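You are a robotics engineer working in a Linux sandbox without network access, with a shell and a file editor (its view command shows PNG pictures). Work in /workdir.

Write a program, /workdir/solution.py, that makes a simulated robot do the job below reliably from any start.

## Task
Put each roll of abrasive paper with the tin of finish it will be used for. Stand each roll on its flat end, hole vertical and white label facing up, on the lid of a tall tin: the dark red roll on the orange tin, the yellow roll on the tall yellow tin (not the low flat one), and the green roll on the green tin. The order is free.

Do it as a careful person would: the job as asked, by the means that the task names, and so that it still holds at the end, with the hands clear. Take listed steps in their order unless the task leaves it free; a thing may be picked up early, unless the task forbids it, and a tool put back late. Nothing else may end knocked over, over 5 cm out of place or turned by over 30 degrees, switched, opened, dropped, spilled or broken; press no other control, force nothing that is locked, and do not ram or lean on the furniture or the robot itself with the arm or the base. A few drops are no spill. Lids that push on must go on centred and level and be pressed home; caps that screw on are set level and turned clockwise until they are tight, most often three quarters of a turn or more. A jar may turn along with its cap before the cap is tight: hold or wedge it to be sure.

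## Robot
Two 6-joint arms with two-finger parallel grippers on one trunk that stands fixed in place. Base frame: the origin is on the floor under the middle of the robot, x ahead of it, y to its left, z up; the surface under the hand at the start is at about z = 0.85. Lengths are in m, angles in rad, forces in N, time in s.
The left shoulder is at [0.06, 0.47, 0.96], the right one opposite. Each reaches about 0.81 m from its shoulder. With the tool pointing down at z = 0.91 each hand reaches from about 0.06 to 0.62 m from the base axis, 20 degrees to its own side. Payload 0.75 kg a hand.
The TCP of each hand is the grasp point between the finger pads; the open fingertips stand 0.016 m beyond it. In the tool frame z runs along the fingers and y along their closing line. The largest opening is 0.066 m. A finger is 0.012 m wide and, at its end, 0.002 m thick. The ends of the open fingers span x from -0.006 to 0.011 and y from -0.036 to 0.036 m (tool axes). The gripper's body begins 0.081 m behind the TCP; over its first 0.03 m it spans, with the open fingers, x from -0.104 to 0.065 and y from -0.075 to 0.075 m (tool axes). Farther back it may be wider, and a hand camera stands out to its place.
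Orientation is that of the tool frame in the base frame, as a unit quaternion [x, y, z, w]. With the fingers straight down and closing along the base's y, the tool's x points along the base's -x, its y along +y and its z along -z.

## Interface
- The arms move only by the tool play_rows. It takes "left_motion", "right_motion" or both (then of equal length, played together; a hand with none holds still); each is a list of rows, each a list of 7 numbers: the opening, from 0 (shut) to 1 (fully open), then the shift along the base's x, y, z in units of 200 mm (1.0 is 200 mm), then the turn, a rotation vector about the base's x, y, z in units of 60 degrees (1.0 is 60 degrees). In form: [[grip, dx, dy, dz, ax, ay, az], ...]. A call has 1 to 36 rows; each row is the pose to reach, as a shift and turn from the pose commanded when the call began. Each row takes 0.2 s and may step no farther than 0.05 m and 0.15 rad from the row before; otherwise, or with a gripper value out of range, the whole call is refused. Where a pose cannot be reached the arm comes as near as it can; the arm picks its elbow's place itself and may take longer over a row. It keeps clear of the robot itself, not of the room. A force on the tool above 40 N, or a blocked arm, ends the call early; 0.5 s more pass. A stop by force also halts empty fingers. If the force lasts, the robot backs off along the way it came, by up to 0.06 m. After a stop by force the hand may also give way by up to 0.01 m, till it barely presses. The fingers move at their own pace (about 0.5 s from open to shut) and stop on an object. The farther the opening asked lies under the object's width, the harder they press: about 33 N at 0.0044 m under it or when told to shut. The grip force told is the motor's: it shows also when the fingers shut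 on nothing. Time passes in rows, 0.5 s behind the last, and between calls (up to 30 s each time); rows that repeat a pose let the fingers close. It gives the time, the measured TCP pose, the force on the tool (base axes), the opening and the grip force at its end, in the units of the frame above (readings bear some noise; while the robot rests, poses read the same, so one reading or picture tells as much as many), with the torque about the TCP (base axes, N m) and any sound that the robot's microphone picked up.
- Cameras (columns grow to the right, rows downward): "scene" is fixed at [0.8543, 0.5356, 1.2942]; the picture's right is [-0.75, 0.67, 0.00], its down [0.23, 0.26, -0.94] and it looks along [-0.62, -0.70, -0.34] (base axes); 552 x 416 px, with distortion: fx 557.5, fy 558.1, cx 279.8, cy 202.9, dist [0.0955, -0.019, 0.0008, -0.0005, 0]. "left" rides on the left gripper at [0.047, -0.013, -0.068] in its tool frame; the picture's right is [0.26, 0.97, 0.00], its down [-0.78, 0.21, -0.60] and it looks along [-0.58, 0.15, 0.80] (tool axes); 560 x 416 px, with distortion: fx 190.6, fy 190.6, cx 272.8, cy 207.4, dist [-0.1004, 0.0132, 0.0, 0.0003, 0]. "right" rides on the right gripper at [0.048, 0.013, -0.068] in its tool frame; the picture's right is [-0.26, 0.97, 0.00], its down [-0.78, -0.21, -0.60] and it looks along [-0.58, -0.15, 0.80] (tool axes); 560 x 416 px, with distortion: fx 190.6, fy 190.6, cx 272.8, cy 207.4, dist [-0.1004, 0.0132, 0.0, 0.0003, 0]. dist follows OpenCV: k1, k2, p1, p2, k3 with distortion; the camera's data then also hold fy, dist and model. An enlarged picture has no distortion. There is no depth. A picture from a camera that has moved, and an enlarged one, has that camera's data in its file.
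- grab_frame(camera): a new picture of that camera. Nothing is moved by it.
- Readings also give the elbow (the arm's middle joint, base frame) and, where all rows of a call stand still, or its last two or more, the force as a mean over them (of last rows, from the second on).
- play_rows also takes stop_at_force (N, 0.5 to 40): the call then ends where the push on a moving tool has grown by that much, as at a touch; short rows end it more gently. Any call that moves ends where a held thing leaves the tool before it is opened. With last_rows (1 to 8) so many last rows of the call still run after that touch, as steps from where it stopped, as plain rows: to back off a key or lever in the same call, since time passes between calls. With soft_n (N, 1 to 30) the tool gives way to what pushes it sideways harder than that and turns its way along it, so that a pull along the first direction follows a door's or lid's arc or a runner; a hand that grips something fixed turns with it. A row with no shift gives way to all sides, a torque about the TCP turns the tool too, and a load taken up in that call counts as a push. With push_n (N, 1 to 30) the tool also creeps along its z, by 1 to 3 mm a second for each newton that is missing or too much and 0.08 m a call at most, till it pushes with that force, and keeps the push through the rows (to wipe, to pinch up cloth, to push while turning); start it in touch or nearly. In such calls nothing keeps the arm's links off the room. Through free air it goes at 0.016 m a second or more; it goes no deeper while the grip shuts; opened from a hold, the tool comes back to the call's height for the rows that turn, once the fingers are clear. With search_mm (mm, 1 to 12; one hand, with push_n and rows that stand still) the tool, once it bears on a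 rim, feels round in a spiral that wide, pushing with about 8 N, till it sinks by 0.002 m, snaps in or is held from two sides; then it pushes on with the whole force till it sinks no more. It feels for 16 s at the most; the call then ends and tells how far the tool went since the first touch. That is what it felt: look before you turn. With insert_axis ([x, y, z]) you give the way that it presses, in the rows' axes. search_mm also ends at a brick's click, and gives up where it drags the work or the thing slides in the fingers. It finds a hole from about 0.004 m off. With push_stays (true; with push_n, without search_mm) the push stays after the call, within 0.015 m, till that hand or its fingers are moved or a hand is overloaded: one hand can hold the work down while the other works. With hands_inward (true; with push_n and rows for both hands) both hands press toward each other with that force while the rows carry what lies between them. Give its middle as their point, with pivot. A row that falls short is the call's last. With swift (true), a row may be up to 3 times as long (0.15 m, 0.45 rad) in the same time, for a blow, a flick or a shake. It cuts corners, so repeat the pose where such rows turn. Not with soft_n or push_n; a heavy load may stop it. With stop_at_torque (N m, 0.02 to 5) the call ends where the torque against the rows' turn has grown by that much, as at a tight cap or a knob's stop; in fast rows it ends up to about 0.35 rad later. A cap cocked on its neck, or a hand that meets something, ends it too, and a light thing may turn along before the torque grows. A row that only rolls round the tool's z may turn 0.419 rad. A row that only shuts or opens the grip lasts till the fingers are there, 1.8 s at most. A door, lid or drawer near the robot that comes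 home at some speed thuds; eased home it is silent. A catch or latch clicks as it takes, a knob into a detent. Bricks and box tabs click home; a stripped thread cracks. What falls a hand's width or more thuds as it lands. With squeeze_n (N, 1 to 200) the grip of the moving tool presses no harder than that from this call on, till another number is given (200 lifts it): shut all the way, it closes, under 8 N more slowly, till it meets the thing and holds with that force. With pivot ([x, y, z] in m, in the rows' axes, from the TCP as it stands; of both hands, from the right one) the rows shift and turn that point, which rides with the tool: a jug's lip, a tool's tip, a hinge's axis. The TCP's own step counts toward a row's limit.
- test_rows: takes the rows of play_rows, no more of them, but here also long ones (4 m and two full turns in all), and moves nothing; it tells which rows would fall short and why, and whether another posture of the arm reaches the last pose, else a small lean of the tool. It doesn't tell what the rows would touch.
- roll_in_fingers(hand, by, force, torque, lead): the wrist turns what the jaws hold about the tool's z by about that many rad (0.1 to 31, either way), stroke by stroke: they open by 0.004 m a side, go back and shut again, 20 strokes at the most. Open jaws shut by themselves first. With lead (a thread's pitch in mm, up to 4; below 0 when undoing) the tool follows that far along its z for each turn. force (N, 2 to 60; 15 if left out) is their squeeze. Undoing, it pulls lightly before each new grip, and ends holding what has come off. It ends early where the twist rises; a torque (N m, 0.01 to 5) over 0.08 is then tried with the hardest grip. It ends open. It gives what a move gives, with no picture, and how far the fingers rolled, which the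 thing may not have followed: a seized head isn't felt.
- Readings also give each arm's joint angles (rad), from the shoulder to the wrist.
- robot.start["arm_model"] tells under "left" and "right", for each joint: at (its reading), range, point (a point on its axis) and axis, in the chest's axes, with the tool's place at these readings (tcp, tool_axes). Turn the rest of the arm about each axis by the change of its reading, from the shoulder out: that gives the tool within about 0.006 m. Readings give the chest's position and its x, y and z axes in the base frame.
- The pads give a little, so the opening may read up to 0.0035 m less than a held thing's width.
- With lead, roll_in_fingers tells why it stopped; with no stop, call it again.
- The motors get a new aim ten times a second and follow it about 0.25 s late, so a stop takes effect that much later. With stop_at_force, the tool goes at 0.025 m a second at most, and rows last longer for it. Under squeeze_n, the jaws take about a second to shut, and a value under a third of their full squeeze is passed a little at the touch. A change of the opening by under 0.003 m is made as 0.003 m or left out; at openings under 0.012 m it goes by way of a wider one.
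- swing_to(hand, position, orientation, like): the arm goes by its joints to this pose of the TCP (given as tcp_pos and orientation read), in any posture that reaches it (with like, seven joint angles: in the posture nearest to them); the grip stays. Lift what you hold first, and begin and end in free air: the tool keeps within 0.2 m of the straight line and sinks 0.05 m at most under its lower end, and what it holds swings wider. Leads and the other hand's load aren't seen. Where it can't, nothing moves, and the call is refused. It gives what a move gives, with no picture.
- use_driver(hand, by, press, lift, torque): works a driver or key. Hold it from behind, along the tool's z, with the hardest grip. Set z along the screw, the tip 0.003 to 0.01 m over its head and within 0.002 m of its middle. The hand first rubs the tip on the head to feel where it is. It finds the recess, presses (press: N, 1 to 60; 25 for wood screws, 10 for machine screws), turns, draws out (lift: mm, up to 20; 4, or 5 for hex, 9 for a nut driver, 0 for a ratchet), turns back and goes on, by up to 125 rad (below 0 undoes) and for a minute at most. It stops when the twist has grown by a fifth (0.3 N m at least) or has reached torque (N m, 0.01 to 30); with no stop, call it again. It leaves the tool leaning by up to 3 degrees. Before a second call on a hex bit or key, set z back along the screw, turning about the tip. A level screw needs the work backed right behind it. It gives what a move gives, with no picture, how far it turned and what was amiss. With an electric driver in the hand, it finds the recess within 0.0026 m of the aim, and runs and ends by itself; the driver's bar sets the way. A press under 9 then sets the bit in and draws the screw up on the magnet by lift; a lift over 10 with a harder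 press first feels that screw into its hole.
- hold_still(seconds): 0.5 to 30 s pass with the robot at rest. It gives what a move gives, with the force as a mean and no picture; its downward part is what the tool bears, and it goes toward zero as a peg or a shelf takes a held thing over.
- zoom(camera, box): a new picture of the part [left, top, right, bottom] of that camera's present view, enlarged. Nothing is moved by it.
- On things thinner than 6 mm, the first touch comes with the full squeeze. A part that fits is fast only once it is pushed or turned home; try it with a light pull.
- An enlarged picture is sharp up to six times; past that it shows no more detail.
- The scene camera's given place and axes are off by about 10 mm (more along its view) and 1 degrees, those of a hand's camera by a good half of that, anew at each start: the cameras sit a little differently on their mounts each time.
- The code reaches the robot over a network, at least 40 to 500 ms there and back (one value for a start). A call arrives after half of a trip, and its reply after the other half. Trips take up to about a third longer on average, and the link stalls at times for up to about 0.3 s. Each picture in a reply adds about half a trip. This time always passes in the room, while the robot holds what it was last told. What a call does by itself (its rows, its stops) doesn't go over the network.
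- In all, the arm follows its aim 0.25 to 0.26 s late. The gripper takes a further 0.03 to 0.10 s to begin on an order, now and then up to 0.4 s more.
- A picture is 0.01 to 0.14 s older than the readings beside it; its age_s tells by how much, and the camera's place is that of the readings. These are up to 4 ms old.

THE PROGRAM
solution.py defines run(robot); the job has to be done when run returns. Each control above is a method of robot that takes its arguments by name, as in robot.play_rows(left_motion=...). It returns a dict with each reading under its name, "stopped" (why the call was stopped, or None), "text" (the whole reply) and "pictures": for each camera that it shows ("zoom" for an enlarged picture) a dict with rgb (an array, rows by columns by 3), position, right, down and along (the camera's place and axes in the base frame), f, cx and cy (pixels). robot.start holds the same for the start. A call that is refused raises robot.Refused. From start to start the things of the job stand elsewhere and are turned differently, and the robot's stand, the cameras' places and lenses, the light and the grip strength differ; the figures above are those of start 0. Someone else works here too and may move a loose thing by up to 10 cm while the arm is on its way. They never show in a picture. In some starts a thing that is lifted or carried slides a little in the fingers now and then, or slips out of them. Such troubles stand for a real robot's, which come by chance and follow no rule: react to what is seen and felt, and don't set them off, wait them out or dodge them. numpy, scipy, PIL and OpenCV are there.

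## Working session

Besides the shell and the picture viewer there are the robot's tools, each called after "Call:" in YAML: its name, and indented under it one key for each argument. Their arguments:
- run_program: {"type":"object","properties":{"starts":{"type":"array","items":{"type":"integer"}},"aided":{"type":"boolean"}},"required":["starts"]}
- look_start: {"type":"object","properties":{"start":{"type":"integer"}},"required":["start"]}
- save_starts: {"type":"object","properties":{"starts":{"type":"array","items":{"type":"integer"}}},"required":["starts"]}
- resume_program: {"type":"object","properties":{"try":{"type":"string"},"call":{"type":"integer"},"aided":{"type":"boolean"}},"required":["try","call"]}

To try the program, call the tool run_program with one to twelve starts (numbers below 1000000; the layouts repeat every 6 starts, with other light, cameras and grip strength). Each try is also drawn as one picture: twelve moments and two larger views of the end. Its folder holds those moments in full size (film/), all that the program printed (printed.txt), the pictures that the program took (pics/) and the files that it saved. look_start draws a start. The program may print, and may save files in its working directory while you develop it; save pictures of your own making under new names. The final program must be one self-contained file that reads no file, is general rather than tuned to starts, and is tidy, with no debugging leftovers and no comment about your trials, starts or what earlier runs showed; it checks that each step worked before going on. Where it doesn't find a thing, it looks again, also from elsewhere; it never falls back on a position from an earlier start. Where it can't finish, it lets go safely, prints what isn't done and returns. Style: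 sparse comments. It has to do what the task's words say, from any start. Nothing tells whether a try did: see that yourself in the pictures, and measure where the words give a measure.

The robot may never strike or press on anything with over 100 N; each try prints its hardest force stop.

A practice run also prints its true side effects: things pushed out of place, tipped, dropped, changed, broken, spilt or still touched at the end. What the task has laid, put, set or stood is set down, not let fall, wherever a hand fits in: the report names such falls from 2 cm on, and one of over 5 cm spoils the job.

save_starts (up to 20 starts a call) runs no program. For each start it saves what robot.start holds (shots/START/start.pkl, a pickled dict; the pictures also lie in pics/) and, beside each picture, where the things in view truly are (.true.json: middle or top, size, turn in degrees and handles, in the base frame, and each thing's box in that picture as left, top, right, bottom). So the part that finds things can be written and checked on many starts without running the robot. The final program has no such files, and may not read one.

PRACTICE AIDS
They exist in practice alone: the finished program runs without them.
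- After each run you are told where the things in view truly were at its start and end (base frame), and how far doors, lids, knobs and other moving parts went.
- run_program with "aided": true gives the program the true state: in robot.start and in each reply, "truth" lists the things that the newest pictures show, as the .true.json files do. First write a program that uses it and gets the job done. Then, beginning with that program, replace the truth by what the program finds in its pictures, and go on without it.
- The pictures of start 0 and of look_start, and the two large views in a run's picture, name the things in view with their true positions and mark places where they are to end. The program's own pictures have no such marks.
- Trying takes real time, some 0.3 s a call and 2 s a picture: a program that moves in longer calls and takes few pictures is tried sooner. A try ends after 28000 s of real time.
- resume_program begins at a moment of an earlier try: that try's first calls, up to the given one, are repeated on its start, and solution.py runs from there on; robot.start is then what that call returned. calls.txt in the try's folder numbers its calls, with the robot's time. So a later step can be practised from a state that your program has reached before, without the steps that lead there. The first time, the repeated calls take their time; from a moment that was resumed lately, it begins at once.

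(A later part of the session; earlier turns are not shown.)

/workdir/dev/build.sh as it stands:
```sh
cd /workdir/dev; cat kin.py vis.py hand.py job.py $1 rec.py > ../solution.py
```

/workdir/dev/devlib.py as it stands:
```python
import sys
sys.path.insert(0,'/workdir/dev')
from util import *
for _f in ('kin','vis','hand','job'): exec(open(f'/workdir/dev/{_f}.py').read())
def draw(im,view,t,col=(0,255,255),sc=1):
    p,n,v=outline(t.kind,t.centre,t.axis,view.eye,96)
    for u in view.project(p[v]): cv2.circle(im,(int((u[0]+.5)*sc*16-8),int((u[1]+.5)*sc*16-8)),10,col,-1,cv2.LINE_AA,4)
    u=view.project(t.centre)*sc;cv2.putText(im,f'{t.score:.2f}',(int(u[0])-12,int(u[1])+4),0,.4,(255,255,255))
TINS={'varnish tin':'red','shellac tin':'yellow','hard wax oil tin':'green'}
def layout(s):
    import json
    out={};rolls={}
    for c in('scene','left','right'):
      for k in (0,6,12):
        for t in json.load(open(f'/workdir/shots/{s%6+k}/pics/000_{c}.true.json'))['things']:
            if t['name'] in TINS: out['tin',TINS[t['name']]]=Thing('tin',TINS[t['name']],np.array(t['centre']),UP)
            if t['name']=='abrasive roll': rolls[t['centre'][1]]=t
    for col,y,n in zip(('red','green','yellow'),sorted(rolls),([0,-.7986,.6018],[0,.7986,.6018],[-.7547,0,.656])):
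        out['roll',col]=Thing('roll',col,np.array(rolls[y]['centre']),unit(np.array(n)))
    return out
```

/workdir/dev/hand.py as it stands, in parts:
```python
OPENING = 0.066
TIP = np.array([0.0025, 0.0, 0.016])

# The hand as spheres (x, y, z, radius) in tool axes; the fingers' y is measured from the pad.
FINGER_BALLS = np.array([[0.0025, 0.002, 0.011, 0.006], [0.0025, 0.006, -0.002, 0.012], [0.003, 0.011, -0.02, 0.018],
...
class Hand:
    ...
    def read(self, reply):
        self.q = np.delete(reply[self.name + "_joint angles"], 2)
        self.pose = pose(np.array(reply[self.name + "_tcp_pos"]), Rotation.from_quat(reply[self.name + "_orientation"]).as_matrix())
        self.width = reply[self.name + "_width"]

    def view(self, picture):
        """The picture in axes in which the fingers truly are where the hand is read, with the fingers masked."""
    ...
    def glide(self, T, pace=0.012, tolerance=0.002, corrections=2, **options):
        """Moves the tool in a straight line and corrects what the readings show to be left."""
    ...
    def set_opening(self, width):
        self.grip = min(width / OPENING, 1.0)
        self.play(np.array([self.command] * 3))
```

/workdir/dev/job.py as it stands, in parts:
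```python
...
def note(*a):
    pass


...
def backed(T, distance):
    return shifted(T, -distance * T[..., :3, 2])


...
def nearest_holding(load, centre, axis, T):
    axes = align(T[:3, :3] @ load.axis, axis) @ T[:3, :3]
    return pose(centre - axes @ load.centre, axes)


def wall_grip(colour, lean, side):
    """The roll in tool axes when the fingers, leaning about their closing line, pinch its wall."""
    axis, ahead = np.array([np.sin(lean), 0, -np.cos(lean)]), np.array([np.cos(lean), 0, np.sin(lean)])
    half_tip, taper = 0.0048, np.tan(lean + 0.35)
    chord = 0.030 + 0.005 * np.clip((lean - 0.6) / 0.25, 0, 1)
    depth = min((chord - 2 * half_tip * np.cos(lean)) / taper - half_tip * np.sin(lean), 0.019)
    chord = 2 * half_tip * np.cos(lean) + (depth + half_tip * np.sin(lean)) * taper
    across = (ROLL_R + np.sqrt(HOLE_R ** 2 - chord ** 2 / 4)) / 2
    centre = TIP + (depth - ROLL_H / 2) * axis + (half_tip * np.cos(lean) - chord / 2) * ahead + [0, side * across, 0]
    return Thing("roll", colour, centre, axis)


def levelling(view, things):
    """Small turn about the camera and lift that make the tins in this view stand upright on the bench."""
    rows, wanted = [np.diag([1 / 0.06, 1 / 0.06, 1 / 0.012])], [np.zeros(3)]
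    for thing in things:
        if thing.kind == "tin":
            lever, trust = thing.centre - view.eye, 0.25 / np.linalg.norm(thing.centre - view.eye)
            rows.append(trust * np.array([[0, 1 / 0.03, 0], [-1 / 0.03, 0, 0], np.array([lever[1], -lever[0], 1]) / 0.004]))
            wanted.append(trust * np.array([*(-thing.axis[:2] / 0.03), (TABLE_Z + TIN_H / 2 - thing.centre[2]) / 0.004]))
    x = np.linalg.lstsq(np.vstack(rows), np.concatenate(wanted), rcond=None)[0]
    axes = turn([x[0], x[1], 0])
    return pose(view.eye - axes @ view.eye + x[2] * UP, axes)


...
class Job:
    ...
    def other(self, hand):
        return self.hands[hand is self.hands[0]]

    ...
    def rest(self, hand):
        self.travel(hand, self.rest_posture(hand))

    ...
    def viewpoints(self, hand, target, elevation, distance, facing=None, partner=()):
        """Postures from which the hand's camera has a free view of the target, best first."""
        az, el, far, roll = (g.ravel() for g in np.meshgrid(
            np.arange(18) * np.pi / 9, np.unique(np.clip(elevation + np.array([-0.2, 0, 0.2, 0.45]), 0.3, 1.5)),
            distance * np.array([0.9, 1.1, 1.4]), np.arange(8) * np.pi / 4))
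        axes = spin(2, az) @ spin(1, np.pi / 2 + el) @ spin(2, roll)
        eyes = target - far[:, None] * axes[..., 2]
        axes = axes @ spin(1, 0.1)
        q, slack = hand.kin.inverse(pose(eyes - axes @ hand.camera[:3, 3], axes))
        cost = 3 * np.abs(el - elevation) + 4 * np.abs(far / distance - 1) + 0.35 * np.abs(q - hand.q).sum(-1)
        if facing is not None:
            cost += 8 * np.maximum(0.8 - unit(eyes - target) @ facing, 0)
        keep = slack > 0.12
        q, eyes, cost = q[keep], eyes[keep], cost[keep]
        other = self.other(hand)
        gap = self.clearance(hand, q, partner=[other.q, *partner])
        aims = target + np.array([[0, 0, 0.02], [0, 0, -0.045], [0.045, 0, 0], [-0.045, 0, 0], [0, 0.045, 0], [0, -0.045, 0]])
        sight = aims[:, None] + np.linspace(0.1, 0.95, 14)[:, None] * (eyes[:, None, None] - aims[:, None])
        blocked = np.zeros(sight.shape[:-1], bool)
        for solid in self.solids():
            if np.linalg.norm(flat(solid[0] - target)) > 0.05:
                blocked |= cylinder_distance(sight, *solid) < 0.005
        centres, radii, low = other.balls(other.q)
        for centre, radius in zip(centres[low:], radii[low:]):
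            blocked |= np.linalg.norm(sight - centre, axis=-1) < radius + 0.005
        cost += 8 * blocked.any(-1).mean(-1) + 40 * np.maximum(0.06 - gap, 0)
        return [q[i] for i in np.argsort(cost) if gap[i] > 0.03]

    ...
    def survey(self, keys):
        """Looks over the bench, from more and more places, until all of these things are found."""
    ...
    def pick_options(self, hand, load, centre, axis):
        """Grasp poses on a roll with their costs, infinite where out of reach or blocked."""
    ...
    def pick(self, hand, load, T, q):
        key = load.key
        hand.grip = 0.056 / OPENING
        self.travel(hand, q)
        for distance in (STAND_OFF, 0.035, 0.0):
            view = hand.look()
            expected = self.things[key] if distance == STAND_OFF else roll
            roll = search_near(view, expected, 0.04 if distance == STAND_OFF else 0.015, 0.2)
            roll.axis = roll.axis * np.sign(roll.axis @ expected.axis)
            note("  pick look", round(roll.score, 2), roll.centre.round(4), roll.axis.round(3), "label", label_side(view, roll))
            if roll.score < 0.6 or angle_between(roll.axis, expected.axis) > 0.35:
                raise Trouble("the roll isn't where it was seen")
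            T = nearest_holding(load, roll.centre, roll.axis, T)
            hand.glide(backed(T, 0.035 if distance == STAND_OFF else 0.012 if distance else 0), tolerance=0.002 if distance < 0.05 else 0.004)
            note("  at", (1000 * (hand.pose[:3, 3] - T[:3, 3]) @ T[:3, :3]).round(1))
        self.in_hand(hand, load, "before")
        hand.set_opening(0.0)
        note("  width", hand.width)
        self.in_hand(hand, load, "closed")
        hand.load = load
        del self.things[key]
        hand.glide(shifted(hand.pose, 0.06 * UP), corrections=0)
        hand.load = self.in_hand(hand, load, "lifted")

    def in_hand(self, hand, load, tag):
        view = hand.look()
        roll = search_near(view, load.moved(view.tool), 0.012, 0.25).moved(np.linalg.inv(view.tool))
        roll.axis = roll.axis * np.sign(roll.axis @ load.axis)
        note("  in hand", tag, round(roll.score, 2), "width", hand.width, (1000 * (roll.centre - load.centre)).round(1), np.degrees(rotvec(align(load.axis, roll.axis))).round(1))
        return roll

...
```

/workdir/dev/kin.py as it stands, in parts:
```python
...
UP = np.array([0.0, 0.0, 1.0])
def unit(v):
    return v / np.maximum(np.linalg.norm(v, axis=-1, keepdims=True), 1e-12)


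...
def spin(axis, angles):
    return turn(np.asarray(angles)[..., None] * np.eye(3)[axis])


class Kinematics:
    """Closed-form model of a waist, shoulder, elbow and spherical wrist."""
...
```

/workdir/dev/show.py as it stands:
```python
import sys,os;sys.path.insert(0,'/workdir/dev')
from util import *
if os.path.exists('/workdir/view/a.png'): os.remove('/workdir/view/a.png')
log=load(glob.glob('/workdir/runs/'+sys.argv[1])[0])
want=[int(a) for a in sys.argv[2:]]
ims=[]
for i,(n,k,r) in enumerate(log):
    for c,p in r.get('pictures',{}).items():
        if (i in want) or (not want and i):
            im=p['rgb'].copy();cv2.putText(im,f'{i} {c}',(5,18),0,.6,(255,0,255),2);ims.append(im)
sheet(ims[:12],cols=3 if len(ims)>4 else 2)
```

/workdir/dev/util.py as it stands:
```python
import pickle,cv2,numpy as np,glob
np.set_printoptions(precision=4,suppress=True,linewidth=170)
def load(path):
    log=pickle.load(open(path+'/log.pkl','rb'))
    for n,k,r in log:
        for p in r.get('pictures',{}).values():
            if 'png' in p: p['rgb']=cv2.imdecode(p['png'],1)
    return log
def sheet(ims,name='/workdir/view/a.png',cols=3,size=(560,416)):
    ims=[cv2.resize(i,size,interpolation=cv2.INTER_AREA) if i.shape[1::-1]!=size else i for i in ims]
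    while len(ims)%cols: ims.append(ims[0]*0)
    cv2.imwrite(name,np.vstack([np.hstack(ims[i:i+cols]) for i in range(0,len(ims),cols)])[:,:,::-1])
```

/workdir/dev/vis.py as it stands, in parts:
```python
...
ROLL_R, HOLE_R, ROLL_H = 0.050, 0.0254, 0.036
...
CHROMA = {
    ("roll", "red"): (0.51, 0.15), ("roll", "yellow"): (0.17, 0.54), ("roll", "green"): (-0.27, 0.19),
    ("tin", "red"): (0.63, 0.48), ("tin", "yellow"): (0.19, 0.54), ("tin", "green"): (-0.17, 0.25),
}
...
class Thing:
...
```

View /workdir/view/a.png

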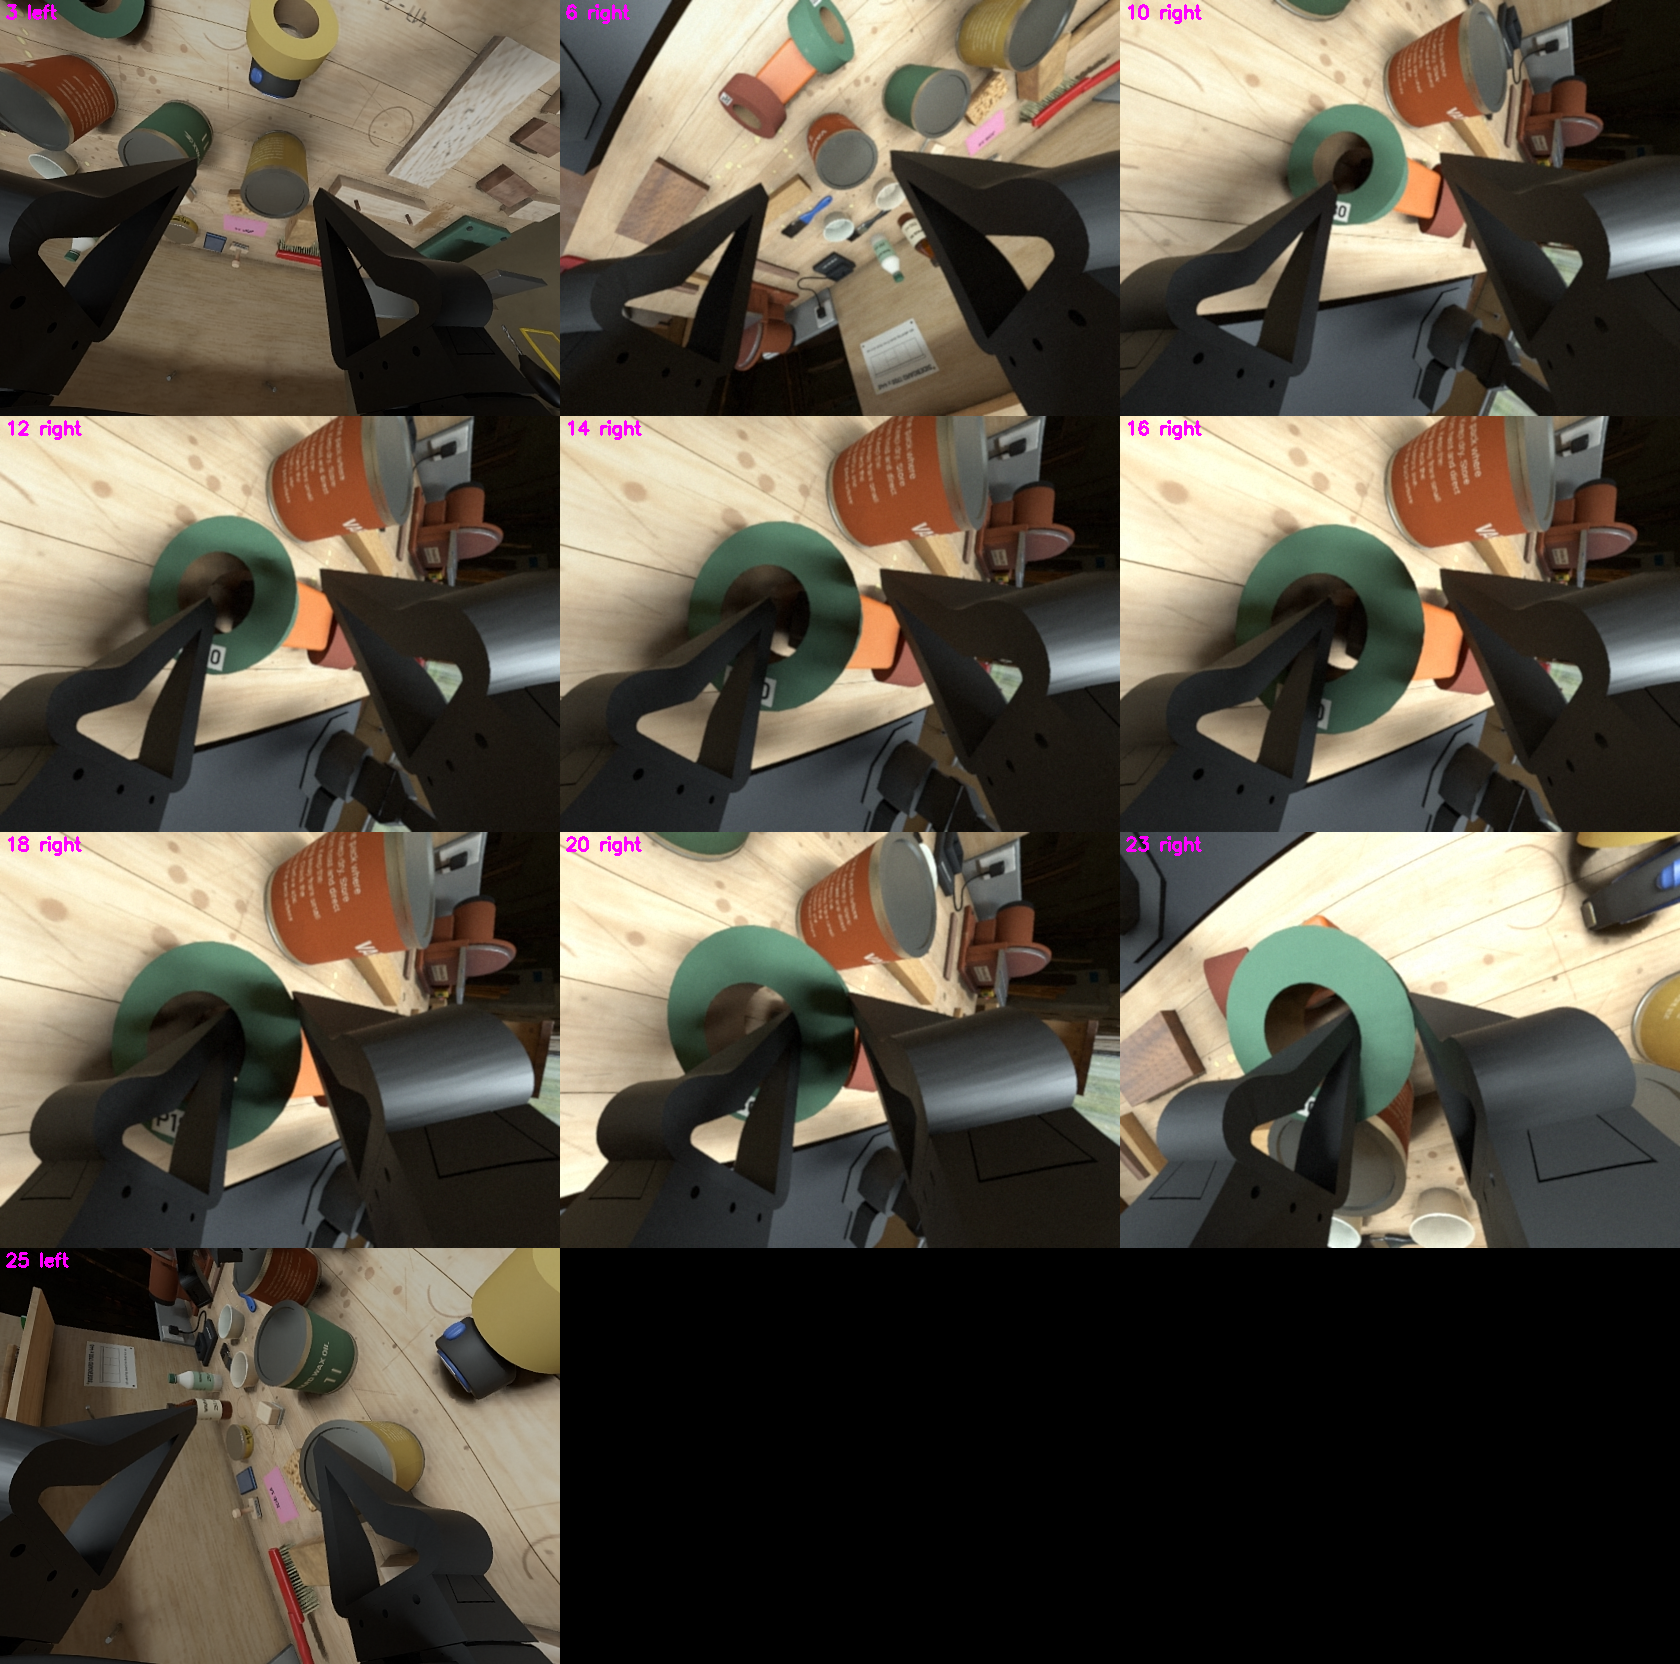

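```bash
cd /workdir; python3 - <<'E'
s=open('dev/job.py').read()
a=s.index('def wall_grip'); b=s.index('def levelling')
s=s[:a]+'''def wall_grip(colour, lean, depth, side):
    """The roll in tool axes when the fingers, leaning about their closing line, pinch its wall."""
    axis, ahead = np.array([np.sin(lean), 0, -np.cos(lean)]), np.array([np.cos(lean), 0, np.sin(lean)])
    front, back = (HALF_TIP * np.cos(lean) + (depth + s * HALF_TIP * np.sin(lean)) * max(np.tan(TAPER + s * lean), 0) for s in (-1, 1))
    across = (ROLL_R + np.sqrt(HOLE_R ** 2 - (front + back) ** 2 / 4)) / 2
    return Thing("roll", colour, TIP + (depth - ROLL_H / 2) * axis + (front - back) / 2 * ahead + [0, side * across, 0], axis)


'''+s[b:]
s=s.replace('''        note("  in hand", tag, round(roll.score, 2), "width", hand.width,''','''        note("  in hand", tag, round(roll.score, 2), "width", hand.width, "lean %.1f depth %.1f" % (np.degrees(np.arctan2(roll.axis[0], -roll.axis[2])), 1000 * ((roll.centre - TIP) @ roll.axis + ROLL_H / 2)),''')
s=s.replace("axes = axes @ spin(1, 0.1)","axes = axes @ spin(1, 0.18)")
open('dev/job.py','w').write(s)
s=open('dev/hand.py').read()
s=s.replace("TIP = np.array([0.0025, 0.0, 0.016])\n","TIP = np.array([0.0025, 0.0, 0.016])\nHALF_TIP, TAPER = 0.0048, 0.35\n")
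open('dev/hand.py','w').write(s)
E
cat > dev/exp1.py <<'E'


def run(robot):
    J = Job(robot)
    for hand in J.hands:
        hand.view(robot.start["pictures"][hand.name])
    J.survey(list(CHROMA))
    for colour, hand, tests in (("red", J.hands[1], [(20, 22), (30, 14), (35, 9)]), ("yellow", J.hands[0], [(25, 18), (30, 18), (10, 25)]), ("green", J.hands[1], [(25, 22), (30, 10)])):
        J.rest(J.other(hand))
        for lean, depth in tests:
            roll = J.things["roll", colour]
            roll.axis = roll.axis * np.sign(roll.axis[2])
            best = None
            for side in (-1, 1):
                load = wall_grip(colour, np.radians(lean), depth / 1000, side)
                T, q, cost = J.pick_options(hand, load, roll.centre, roll.axis)
                i = cost.argmin()
                if best is None or cost[i] < best[0]:
                    best = cost[i], load, T[i], q[i]
            note("TEST", colour, lean, depth, best[0])
            if not np.isfinite(best[0]):
                continue
            J.pick(hand, *best[1:])
            T = hand.pose
            back = J.last
            hand.glide(nearest_holding(hand.load, back.centre + 0.1 * UP, unit(back.axis + UP), T), corrections=0)
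            J.in_hand(hand, hand.load, "moved")
            hand.glide(nearest_holding(hand.load, back.centre + 0.03 * UP, back.axis, T), corrections=0)
            hand.glide(nearest_holding(hand.load, back.centre + 0.001 * UP, back.axis, T))
            hand.set_opening(0.056)
            hand.load = None
            hand.glide(backed(hand.pose, 0.075), corrections=0)
            J.things["roll", colour] = back
E
sed -i 's/^        del self.things\[key\]/        del self.things[key]; self.last = roll/' dev/job.py
sh dev/build.sh exp1.py; python3 - <<'E'
import sys;sys.path.insert(0,'dev')
from devlib import *
d=pickle.load(open('shots/0/start.pkl','rb'));k=Kinematics(d['arm_model']['left'],np.array(d['chest position']));print(k.shoulder,k.upper,k.fore,k.hand,k.limits)
E
```

```text
[0.0602 0.47   0.96  ] 0.3058009319802672 0.3000096831770601 0.19971865210840972 [[-3.0543  3.0543]
 [-1.8151  1.2217]
 [ 0.0349  3.1067]
 [-3.0543  3.0543]
 [-1.8326  2.1991]
 [-3.0543  3.0543]]
```

Call:
run_program:
  starts: [0]
  aided: true

```text
start 0: the program ran to its end; ended at 165 s after 125 calls; force stops 0; side effects: none; picture: runs/007_start0/film.png
truly, at the start (base frame, m): abrasive roll middle [0.35, -0.245, 0.901], turned -90.0 degrees; varnish tin middle [0.502, -0.19, 0.909], turned -56.0 degrees; abrasive roll middle [0.344, 0.134, 0.899], turned -89.0 degrees; shellac tin middle [0.542, 0.175, 0.909], turned 67.0 degrees; abrasive roll middle [0.35, -0.095, 0.901], turned -90.0 degrees; hard wax oil tin middle [0.538, -0.011, 0.909], turned -168.0 degrees; battery pack middle [0.35, -0.17, 0.885], turned -90.0 degrees; tape measure middle [0.4, 0.13, 0.883], turned -90.0 degrees; oak rail middle [0.52, -0.4, 0.865], turned -97.0 degrees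; middle bench drawer middle [0.429, -0.075, 0.695], slid to 0.0 (shut 0.0, open 0.36); glue brush middle [0.62, -0.38, 0.857], turned -90.0 degrees
truly, at the end (base frame, m): abrasive roll middle [0.351, -0.247, 0.899], turned -101.0 degrees; varnish tin middle [0.502, -0.19, 0.909], turned -56.0 degrees; abrasive roll middle [0.34, 0.135, 0.897], turned -92.0 degrees; shellac tin middle [0.542, 0.175, 0.909], turned 67.0 degrees; abrasive roll middle [0.348, -0.093, 0.901], turned -93.0 degrees; hard wax oil tin middle [0.538, -0.011, 0.909], turned -168.0 degrees; battery pack middle [0.35, -0.166, 0.885], turned -88.0 degrees; tape measure middle [0.401, 0.129, 0.883], turned -90.0 degrees; ash board middle [0.38, 0.45, 0.86], turned 0.0 degrees; oak rail middle [0.52, -0.4, 0.865], turned -97.0 degrees; ash offcut middle [0.265, 0.59, 0.862], turned -60.0 degrees; felt polishing block middle [0.7, -0.02, 0.871], turned -57.0 degrees; walnut offcut middle [0.33, 0.62, 0.862], turned -90.0 degrees; oil dish middle [0.72, -0.17, 0.873], turned -90.0 degrees; sanding block middle [0.68, 0.15, 0.865], turned -73.0 degrees; glue brush middle [0.62, -0.38, 0.857], turned -90.0 degrees
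truly, parts that move: middle bench drawer slides from 0 (shut) to 360 (open) mm: 0 at the start, 0 to 0 on the way, 0 at the end; left dowel slides from 0 (shut) to 14 (open) mm: 0 at the start, 0 to 0 on the way, 0 at the end; right dowel slides from 0 (shut) to 14 (open) mm: 0 at the start, 0 to 0 on the way, 0 at the end
CRASH  J.pick(hand, *best[1:])
    ~~~~~~^^^^^^^^^^^^^^^^^
  File "solution.py", line 818, in pick
    raise Trouble("the roll isn't where it was seen")
<run_path>.Trouble: the roll isn't where it was seen

cpu 8
```

```bash
cd /workdir; grep -v "find (" $(ls -d runs/* | tail -1)/out.txt
```

```text
[7] TEST red 20 22 0.0
[9]   pick look 0.92 [ 0.3527 -0.2422  0.9019] [-0.011 -0.793  0.609] label [-0.01109948 -0.79299371  0.60912871]
[10]   at [  0.9  -0.3 -35.7]
[11]   pick look 0.9 [ 0.3525 -0.2423  0.9019] [-0.015 -0.794  0.608] label [-0.01528478 -0.79373527  0.60807129]
[12]   at [  0.1  -0.2 -12.6]
[13]   pick look 0.93 [ 0.352  -0.2427  0.9024] [-0.023 -0.8    0.6  ] label [-0.02321457 -0.7995475   0.60015404]
[14]   at [ 0.5 -0.9 -0.5]
[15]   in hand before 0.94 width 0.0561 lean 20.2 depth 21.5 [-0.1  0.7  0.6] [-0.2 -0.2 -0.1]
[16]   width 0.0265
[17]   in hand closed 0.95 width 0.0265 lean 20.5 depth 23.0 [ 2.4 -0.4 -1. ] [ 1.  -0.5  0.3]
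[19]   in hand lifted 0.96 width 0.0258 lean 17.5 depth 23.1 [ 3.  -0.7  0. ] [0.3 2.5 0.1]
[21]   in hand moved 0.95 width 0.0256 lean 17.3 depth 22.8 [0.  0.1 0.2] [0.2 0.2 0.1]
[26] TEST red 30 14 0.0
[28]   pick look 0.91 [ 0.3521 -0.2417  0.9009] [-0.011 -0.792  0.61 ] label [-0.01050241 -0.79227117  0.61007876]
[29]   at [  0.7  -0.6 -35.8]
[30]   pick look 0.86 [ 0.3514 -0.2418  0.9008] [-0.008 -0.784  0.62 ] label [-0.00761882 -0.78444398  0.62015288]
[31]   at [  0.4  -0.2 -13. ]
[32]   pick look 0.89 [ 0.3514 -0.242   0.9011] [-0.016 -0.79   0.613] label [-0.01632429 -0.78986136  0.61306814]
[33]   at [ 0.6 -0.9 -1.1]
[34]   in hand before 0.9 width 0.0556 lean 30.9 depth 12.9 [-0.   0.7  1.3] [-0.3 -0.9 -0.2]
[35]   width 0.0262
[36]   in hand closed 0.96 width 0.0262 lean 31.2 depth 14.2 [ 1.6 -0.4  0. ] [ 0.6 -1.2  0.4]
[38]   in hand lifted 0.96 width 0.0262 lean 31.3 depth 14.5 [ 1.7 -0.4 -0.1] [ 0.3 -1.3  0.2]
[40]   in hand moved 0.93 width 0.026 lean 30.9 depth 14.3 [ 0.1 -0.1  0.5] [-0.1  0.4 -0.1]
[44] TEST red 35 9 0.0
[46]   pick look 0.91 [ 0.3528 -0.2421  0.9001] [-0.004 -0.781  0.625] label [-0.00374383 -0.78051097  0.62513087]
[47]   at [  1.   -0.5 -35.4]
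[48]   pick look 0.91 [ 0.3523 -0.2422  0.9001] [-0.011 -0.779  0.627] label [-0.01077567 -0.7793297   0.62652143]
[49]   at [  0.8   0.  -13.1]
[50]   pick look 0.93 [ 0.3522 -0.2423  0.9004] [-0.019 -0.783  0.622] label [-0.01891753 -0.78272907  0.62207502]
[51]   at [ 0.2 -0.3  0.1]
[52]   in hand before 0.93 width 0.0561 lean 35.2 depth 9.5 [ 0.3 -0.  -0.2] [-0.2 -0.2 -0.2]
[53]   width 0.0262
[54]   in hand closed 0.95 width 0.0262 lean 36.1 depth 10.3 [ 1.3 -0.5 -1. ] [ 0.2 -1.1  0.1]
[56]   in hand lifted 0.94 width 0.0262 lean 36.3 depth 10.8 [ 1.3 -0.5 -1.2] [-0.3 -1.3 -0.2]
[58]   in hand moved 0.85 width 0.026 lean 34.1 depth 10.8 [ 0.5 -0.2  1.2] [-0.7  2.2 -0.5]
[64] TEST yellow 25 18 0.0
[66]   pick look 0.9 [0.3469 0.1354 0.8991] [-0.77   0.097  0.631] label [-0.76961059  0.09650287  0.63117885]
[67]   at [  0.5  -0.3 -36.1]
[68]   pick look 0.88 [0.3462 0.135  0.8986] [-0.766  0.108  0.633] label [-0.76648512  0.10757423  0.63318903]
[69]   at [  0.   -0.6 -13.2]
[70]   pick look 0.89 [0.3461 0.1347 0.8984] [-0.759  0.112  0.641] label [-0.75942186  0.11198756  0.64088784]
[71]   at [-0.2 -0.3 -1.5]
[72]   in hand before 0.88 width 0.0561 lean 24.8 depth 17.1 [0.4 0.4 1.5] [-0.3  0.2 -0.2]
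[73]   width 0.0269
[74]   in hand closed 0.91 width 0.0269 lean 25.2 depth 18.8 [ 2.9 -1.  -0.4] [ 1.1 -0.2  0.5]
[76]   in hand lifted 0.92 width 0.0267 lean 25.0 depth 19.0 [ 3.3 -1.1 -0.3] [0.9 0.  0.4]
[78]   in hand moved 0.8 width 0.0265 lean 24.4 depth 18.7 [ 0.  -0.   0.4] [0.1 0.6 0. ]
[82] TEST yellow 30 18 0.0
[84]   pick look 0.9 [0.3454 0.1366 0.8991] [-0.754  0.119  0.646] label [-0.75413623  0.11879684  0.64588378]
[85]   at [  0.5  -0.7 -35.5]
[86]   pick look 0.88 [0.3448 0.1361 0.8988] [-0.753  0.129  0.646] label [-0.75258913  0.12948588  0.6456338 ]
[87]   at [  0.3   0.3 -12.6]
[88]   pick look 0.91 [0.3447 0.136  0.8984] [-0.741  0.138  0.657] label [-0.74149554  0.13767914  0.65668015]
[89]   at [ 1.  -0.8 -0.5]
[90]   in hand before 0.9 width 0.0565 lean 29.9 depth 16.9 [-0.9  0.7  0.6] [0.4 0.1 0.2]
[91]   width 0.0273
[92]   in hand closed 0.92 width 0.0273 lean 31.6 depth 18.3 [ 2.3 -0.4 -0.8] [ 1.8 -1.6  1.1]
[94]   in hand lifted 0.91 width 0.0262 lean 28.1 depth 18.2 [ 2.9 -0.9  2.1] [-0.3  1.9 -0.2]
[96]   in hand moved 0.75 width 0.0262 lean 28.0 depth 18.0 [ 0.  -0.1  0.2] [0.1 0.1 0.1]
[100] TEST yellow 10 25 0.043964737752985594
[102]   pick look 0.89 [0.3444 0.1362 0.8994] [-0.73   0.111  0.675] label None
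[103]   at [  0.9   0.9 -35.3]
[104]   pick look 0.82 [0.3437 0.1359 0.899 ] [-0.72   0.103  0.686] label None
[105]   at [  1.1   0.7 -13. ]
[106]   pick look 0.83 [0.3434 0.1356 0.8989] [-0.723  0.108  0.683] label [-0.72250002  0.10815336  0.68285912]
[107]   at [ 1.2 -0.  -0.5]
[108]   in hand before 0.83 width 0.0563 lean 10.0 depth 23.8 [-2.  -0.   0.8] [-0.1 -0.  -0. ]
[109]   width 0.025
[110]   in hand closed 0.88 width 0.025 lean 9.3 depth 24.9 [1.2 1.5 0.1] [-0.4  0.7 -0.1]
[112]   in hand lifted 0.95 width 0.0237 lean 2.7 depth 25.3 [2.8 1.9 0. ] [-0.7  7.3 -0.1]
[114]   in hand moved 0.91 width 0.0237 lean 2.7 depth 25.3 [ 0.1 -0.  -0. ] [-0.1 -0.  -0. ]
[119] TEST green 25 22 0.7502259208748678
[121]   pick look 0.89 [ 0.3455 -0.0927  0.8996] [-0.013  0.809  0.588] label [-0.01253591  0.80852561  0.58832745]
[122]   at [  0.6   0.1 -35.8]
[123]   pick look 0.69 [ 0.346  -0.0929  0.8997] [-0.003  0.828  0.56 ] label [-0.00290881  0.82825723  0.56034053]
[124]   at [  1.1  -1.3 -11.3]
[125]   pick look 0.49 [ 0.3463 -0.0933  0.8998] [-0.01   0.824  0.567] label None
Traceback (most recent call last):
  File "solution.py", line 958, in run
    _run(rec)
    ~~~~^^^^^
  File "solution.py", line 916, in run
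    J.pick(hand, *best[1:])
    ~~~~~~^^^^^^^^^^^^^^^^^
  File "solution.py", line 818, in pick
    raise Trouble("the roll isn't where it was seen")
<run_path>.Trouble: the roll isn't where it was seen
```

```bash
cd /workdir; python3 dev/show.py '007*' 3 7 121 123 125 96 112 56 102
```

```text
(no output)
```

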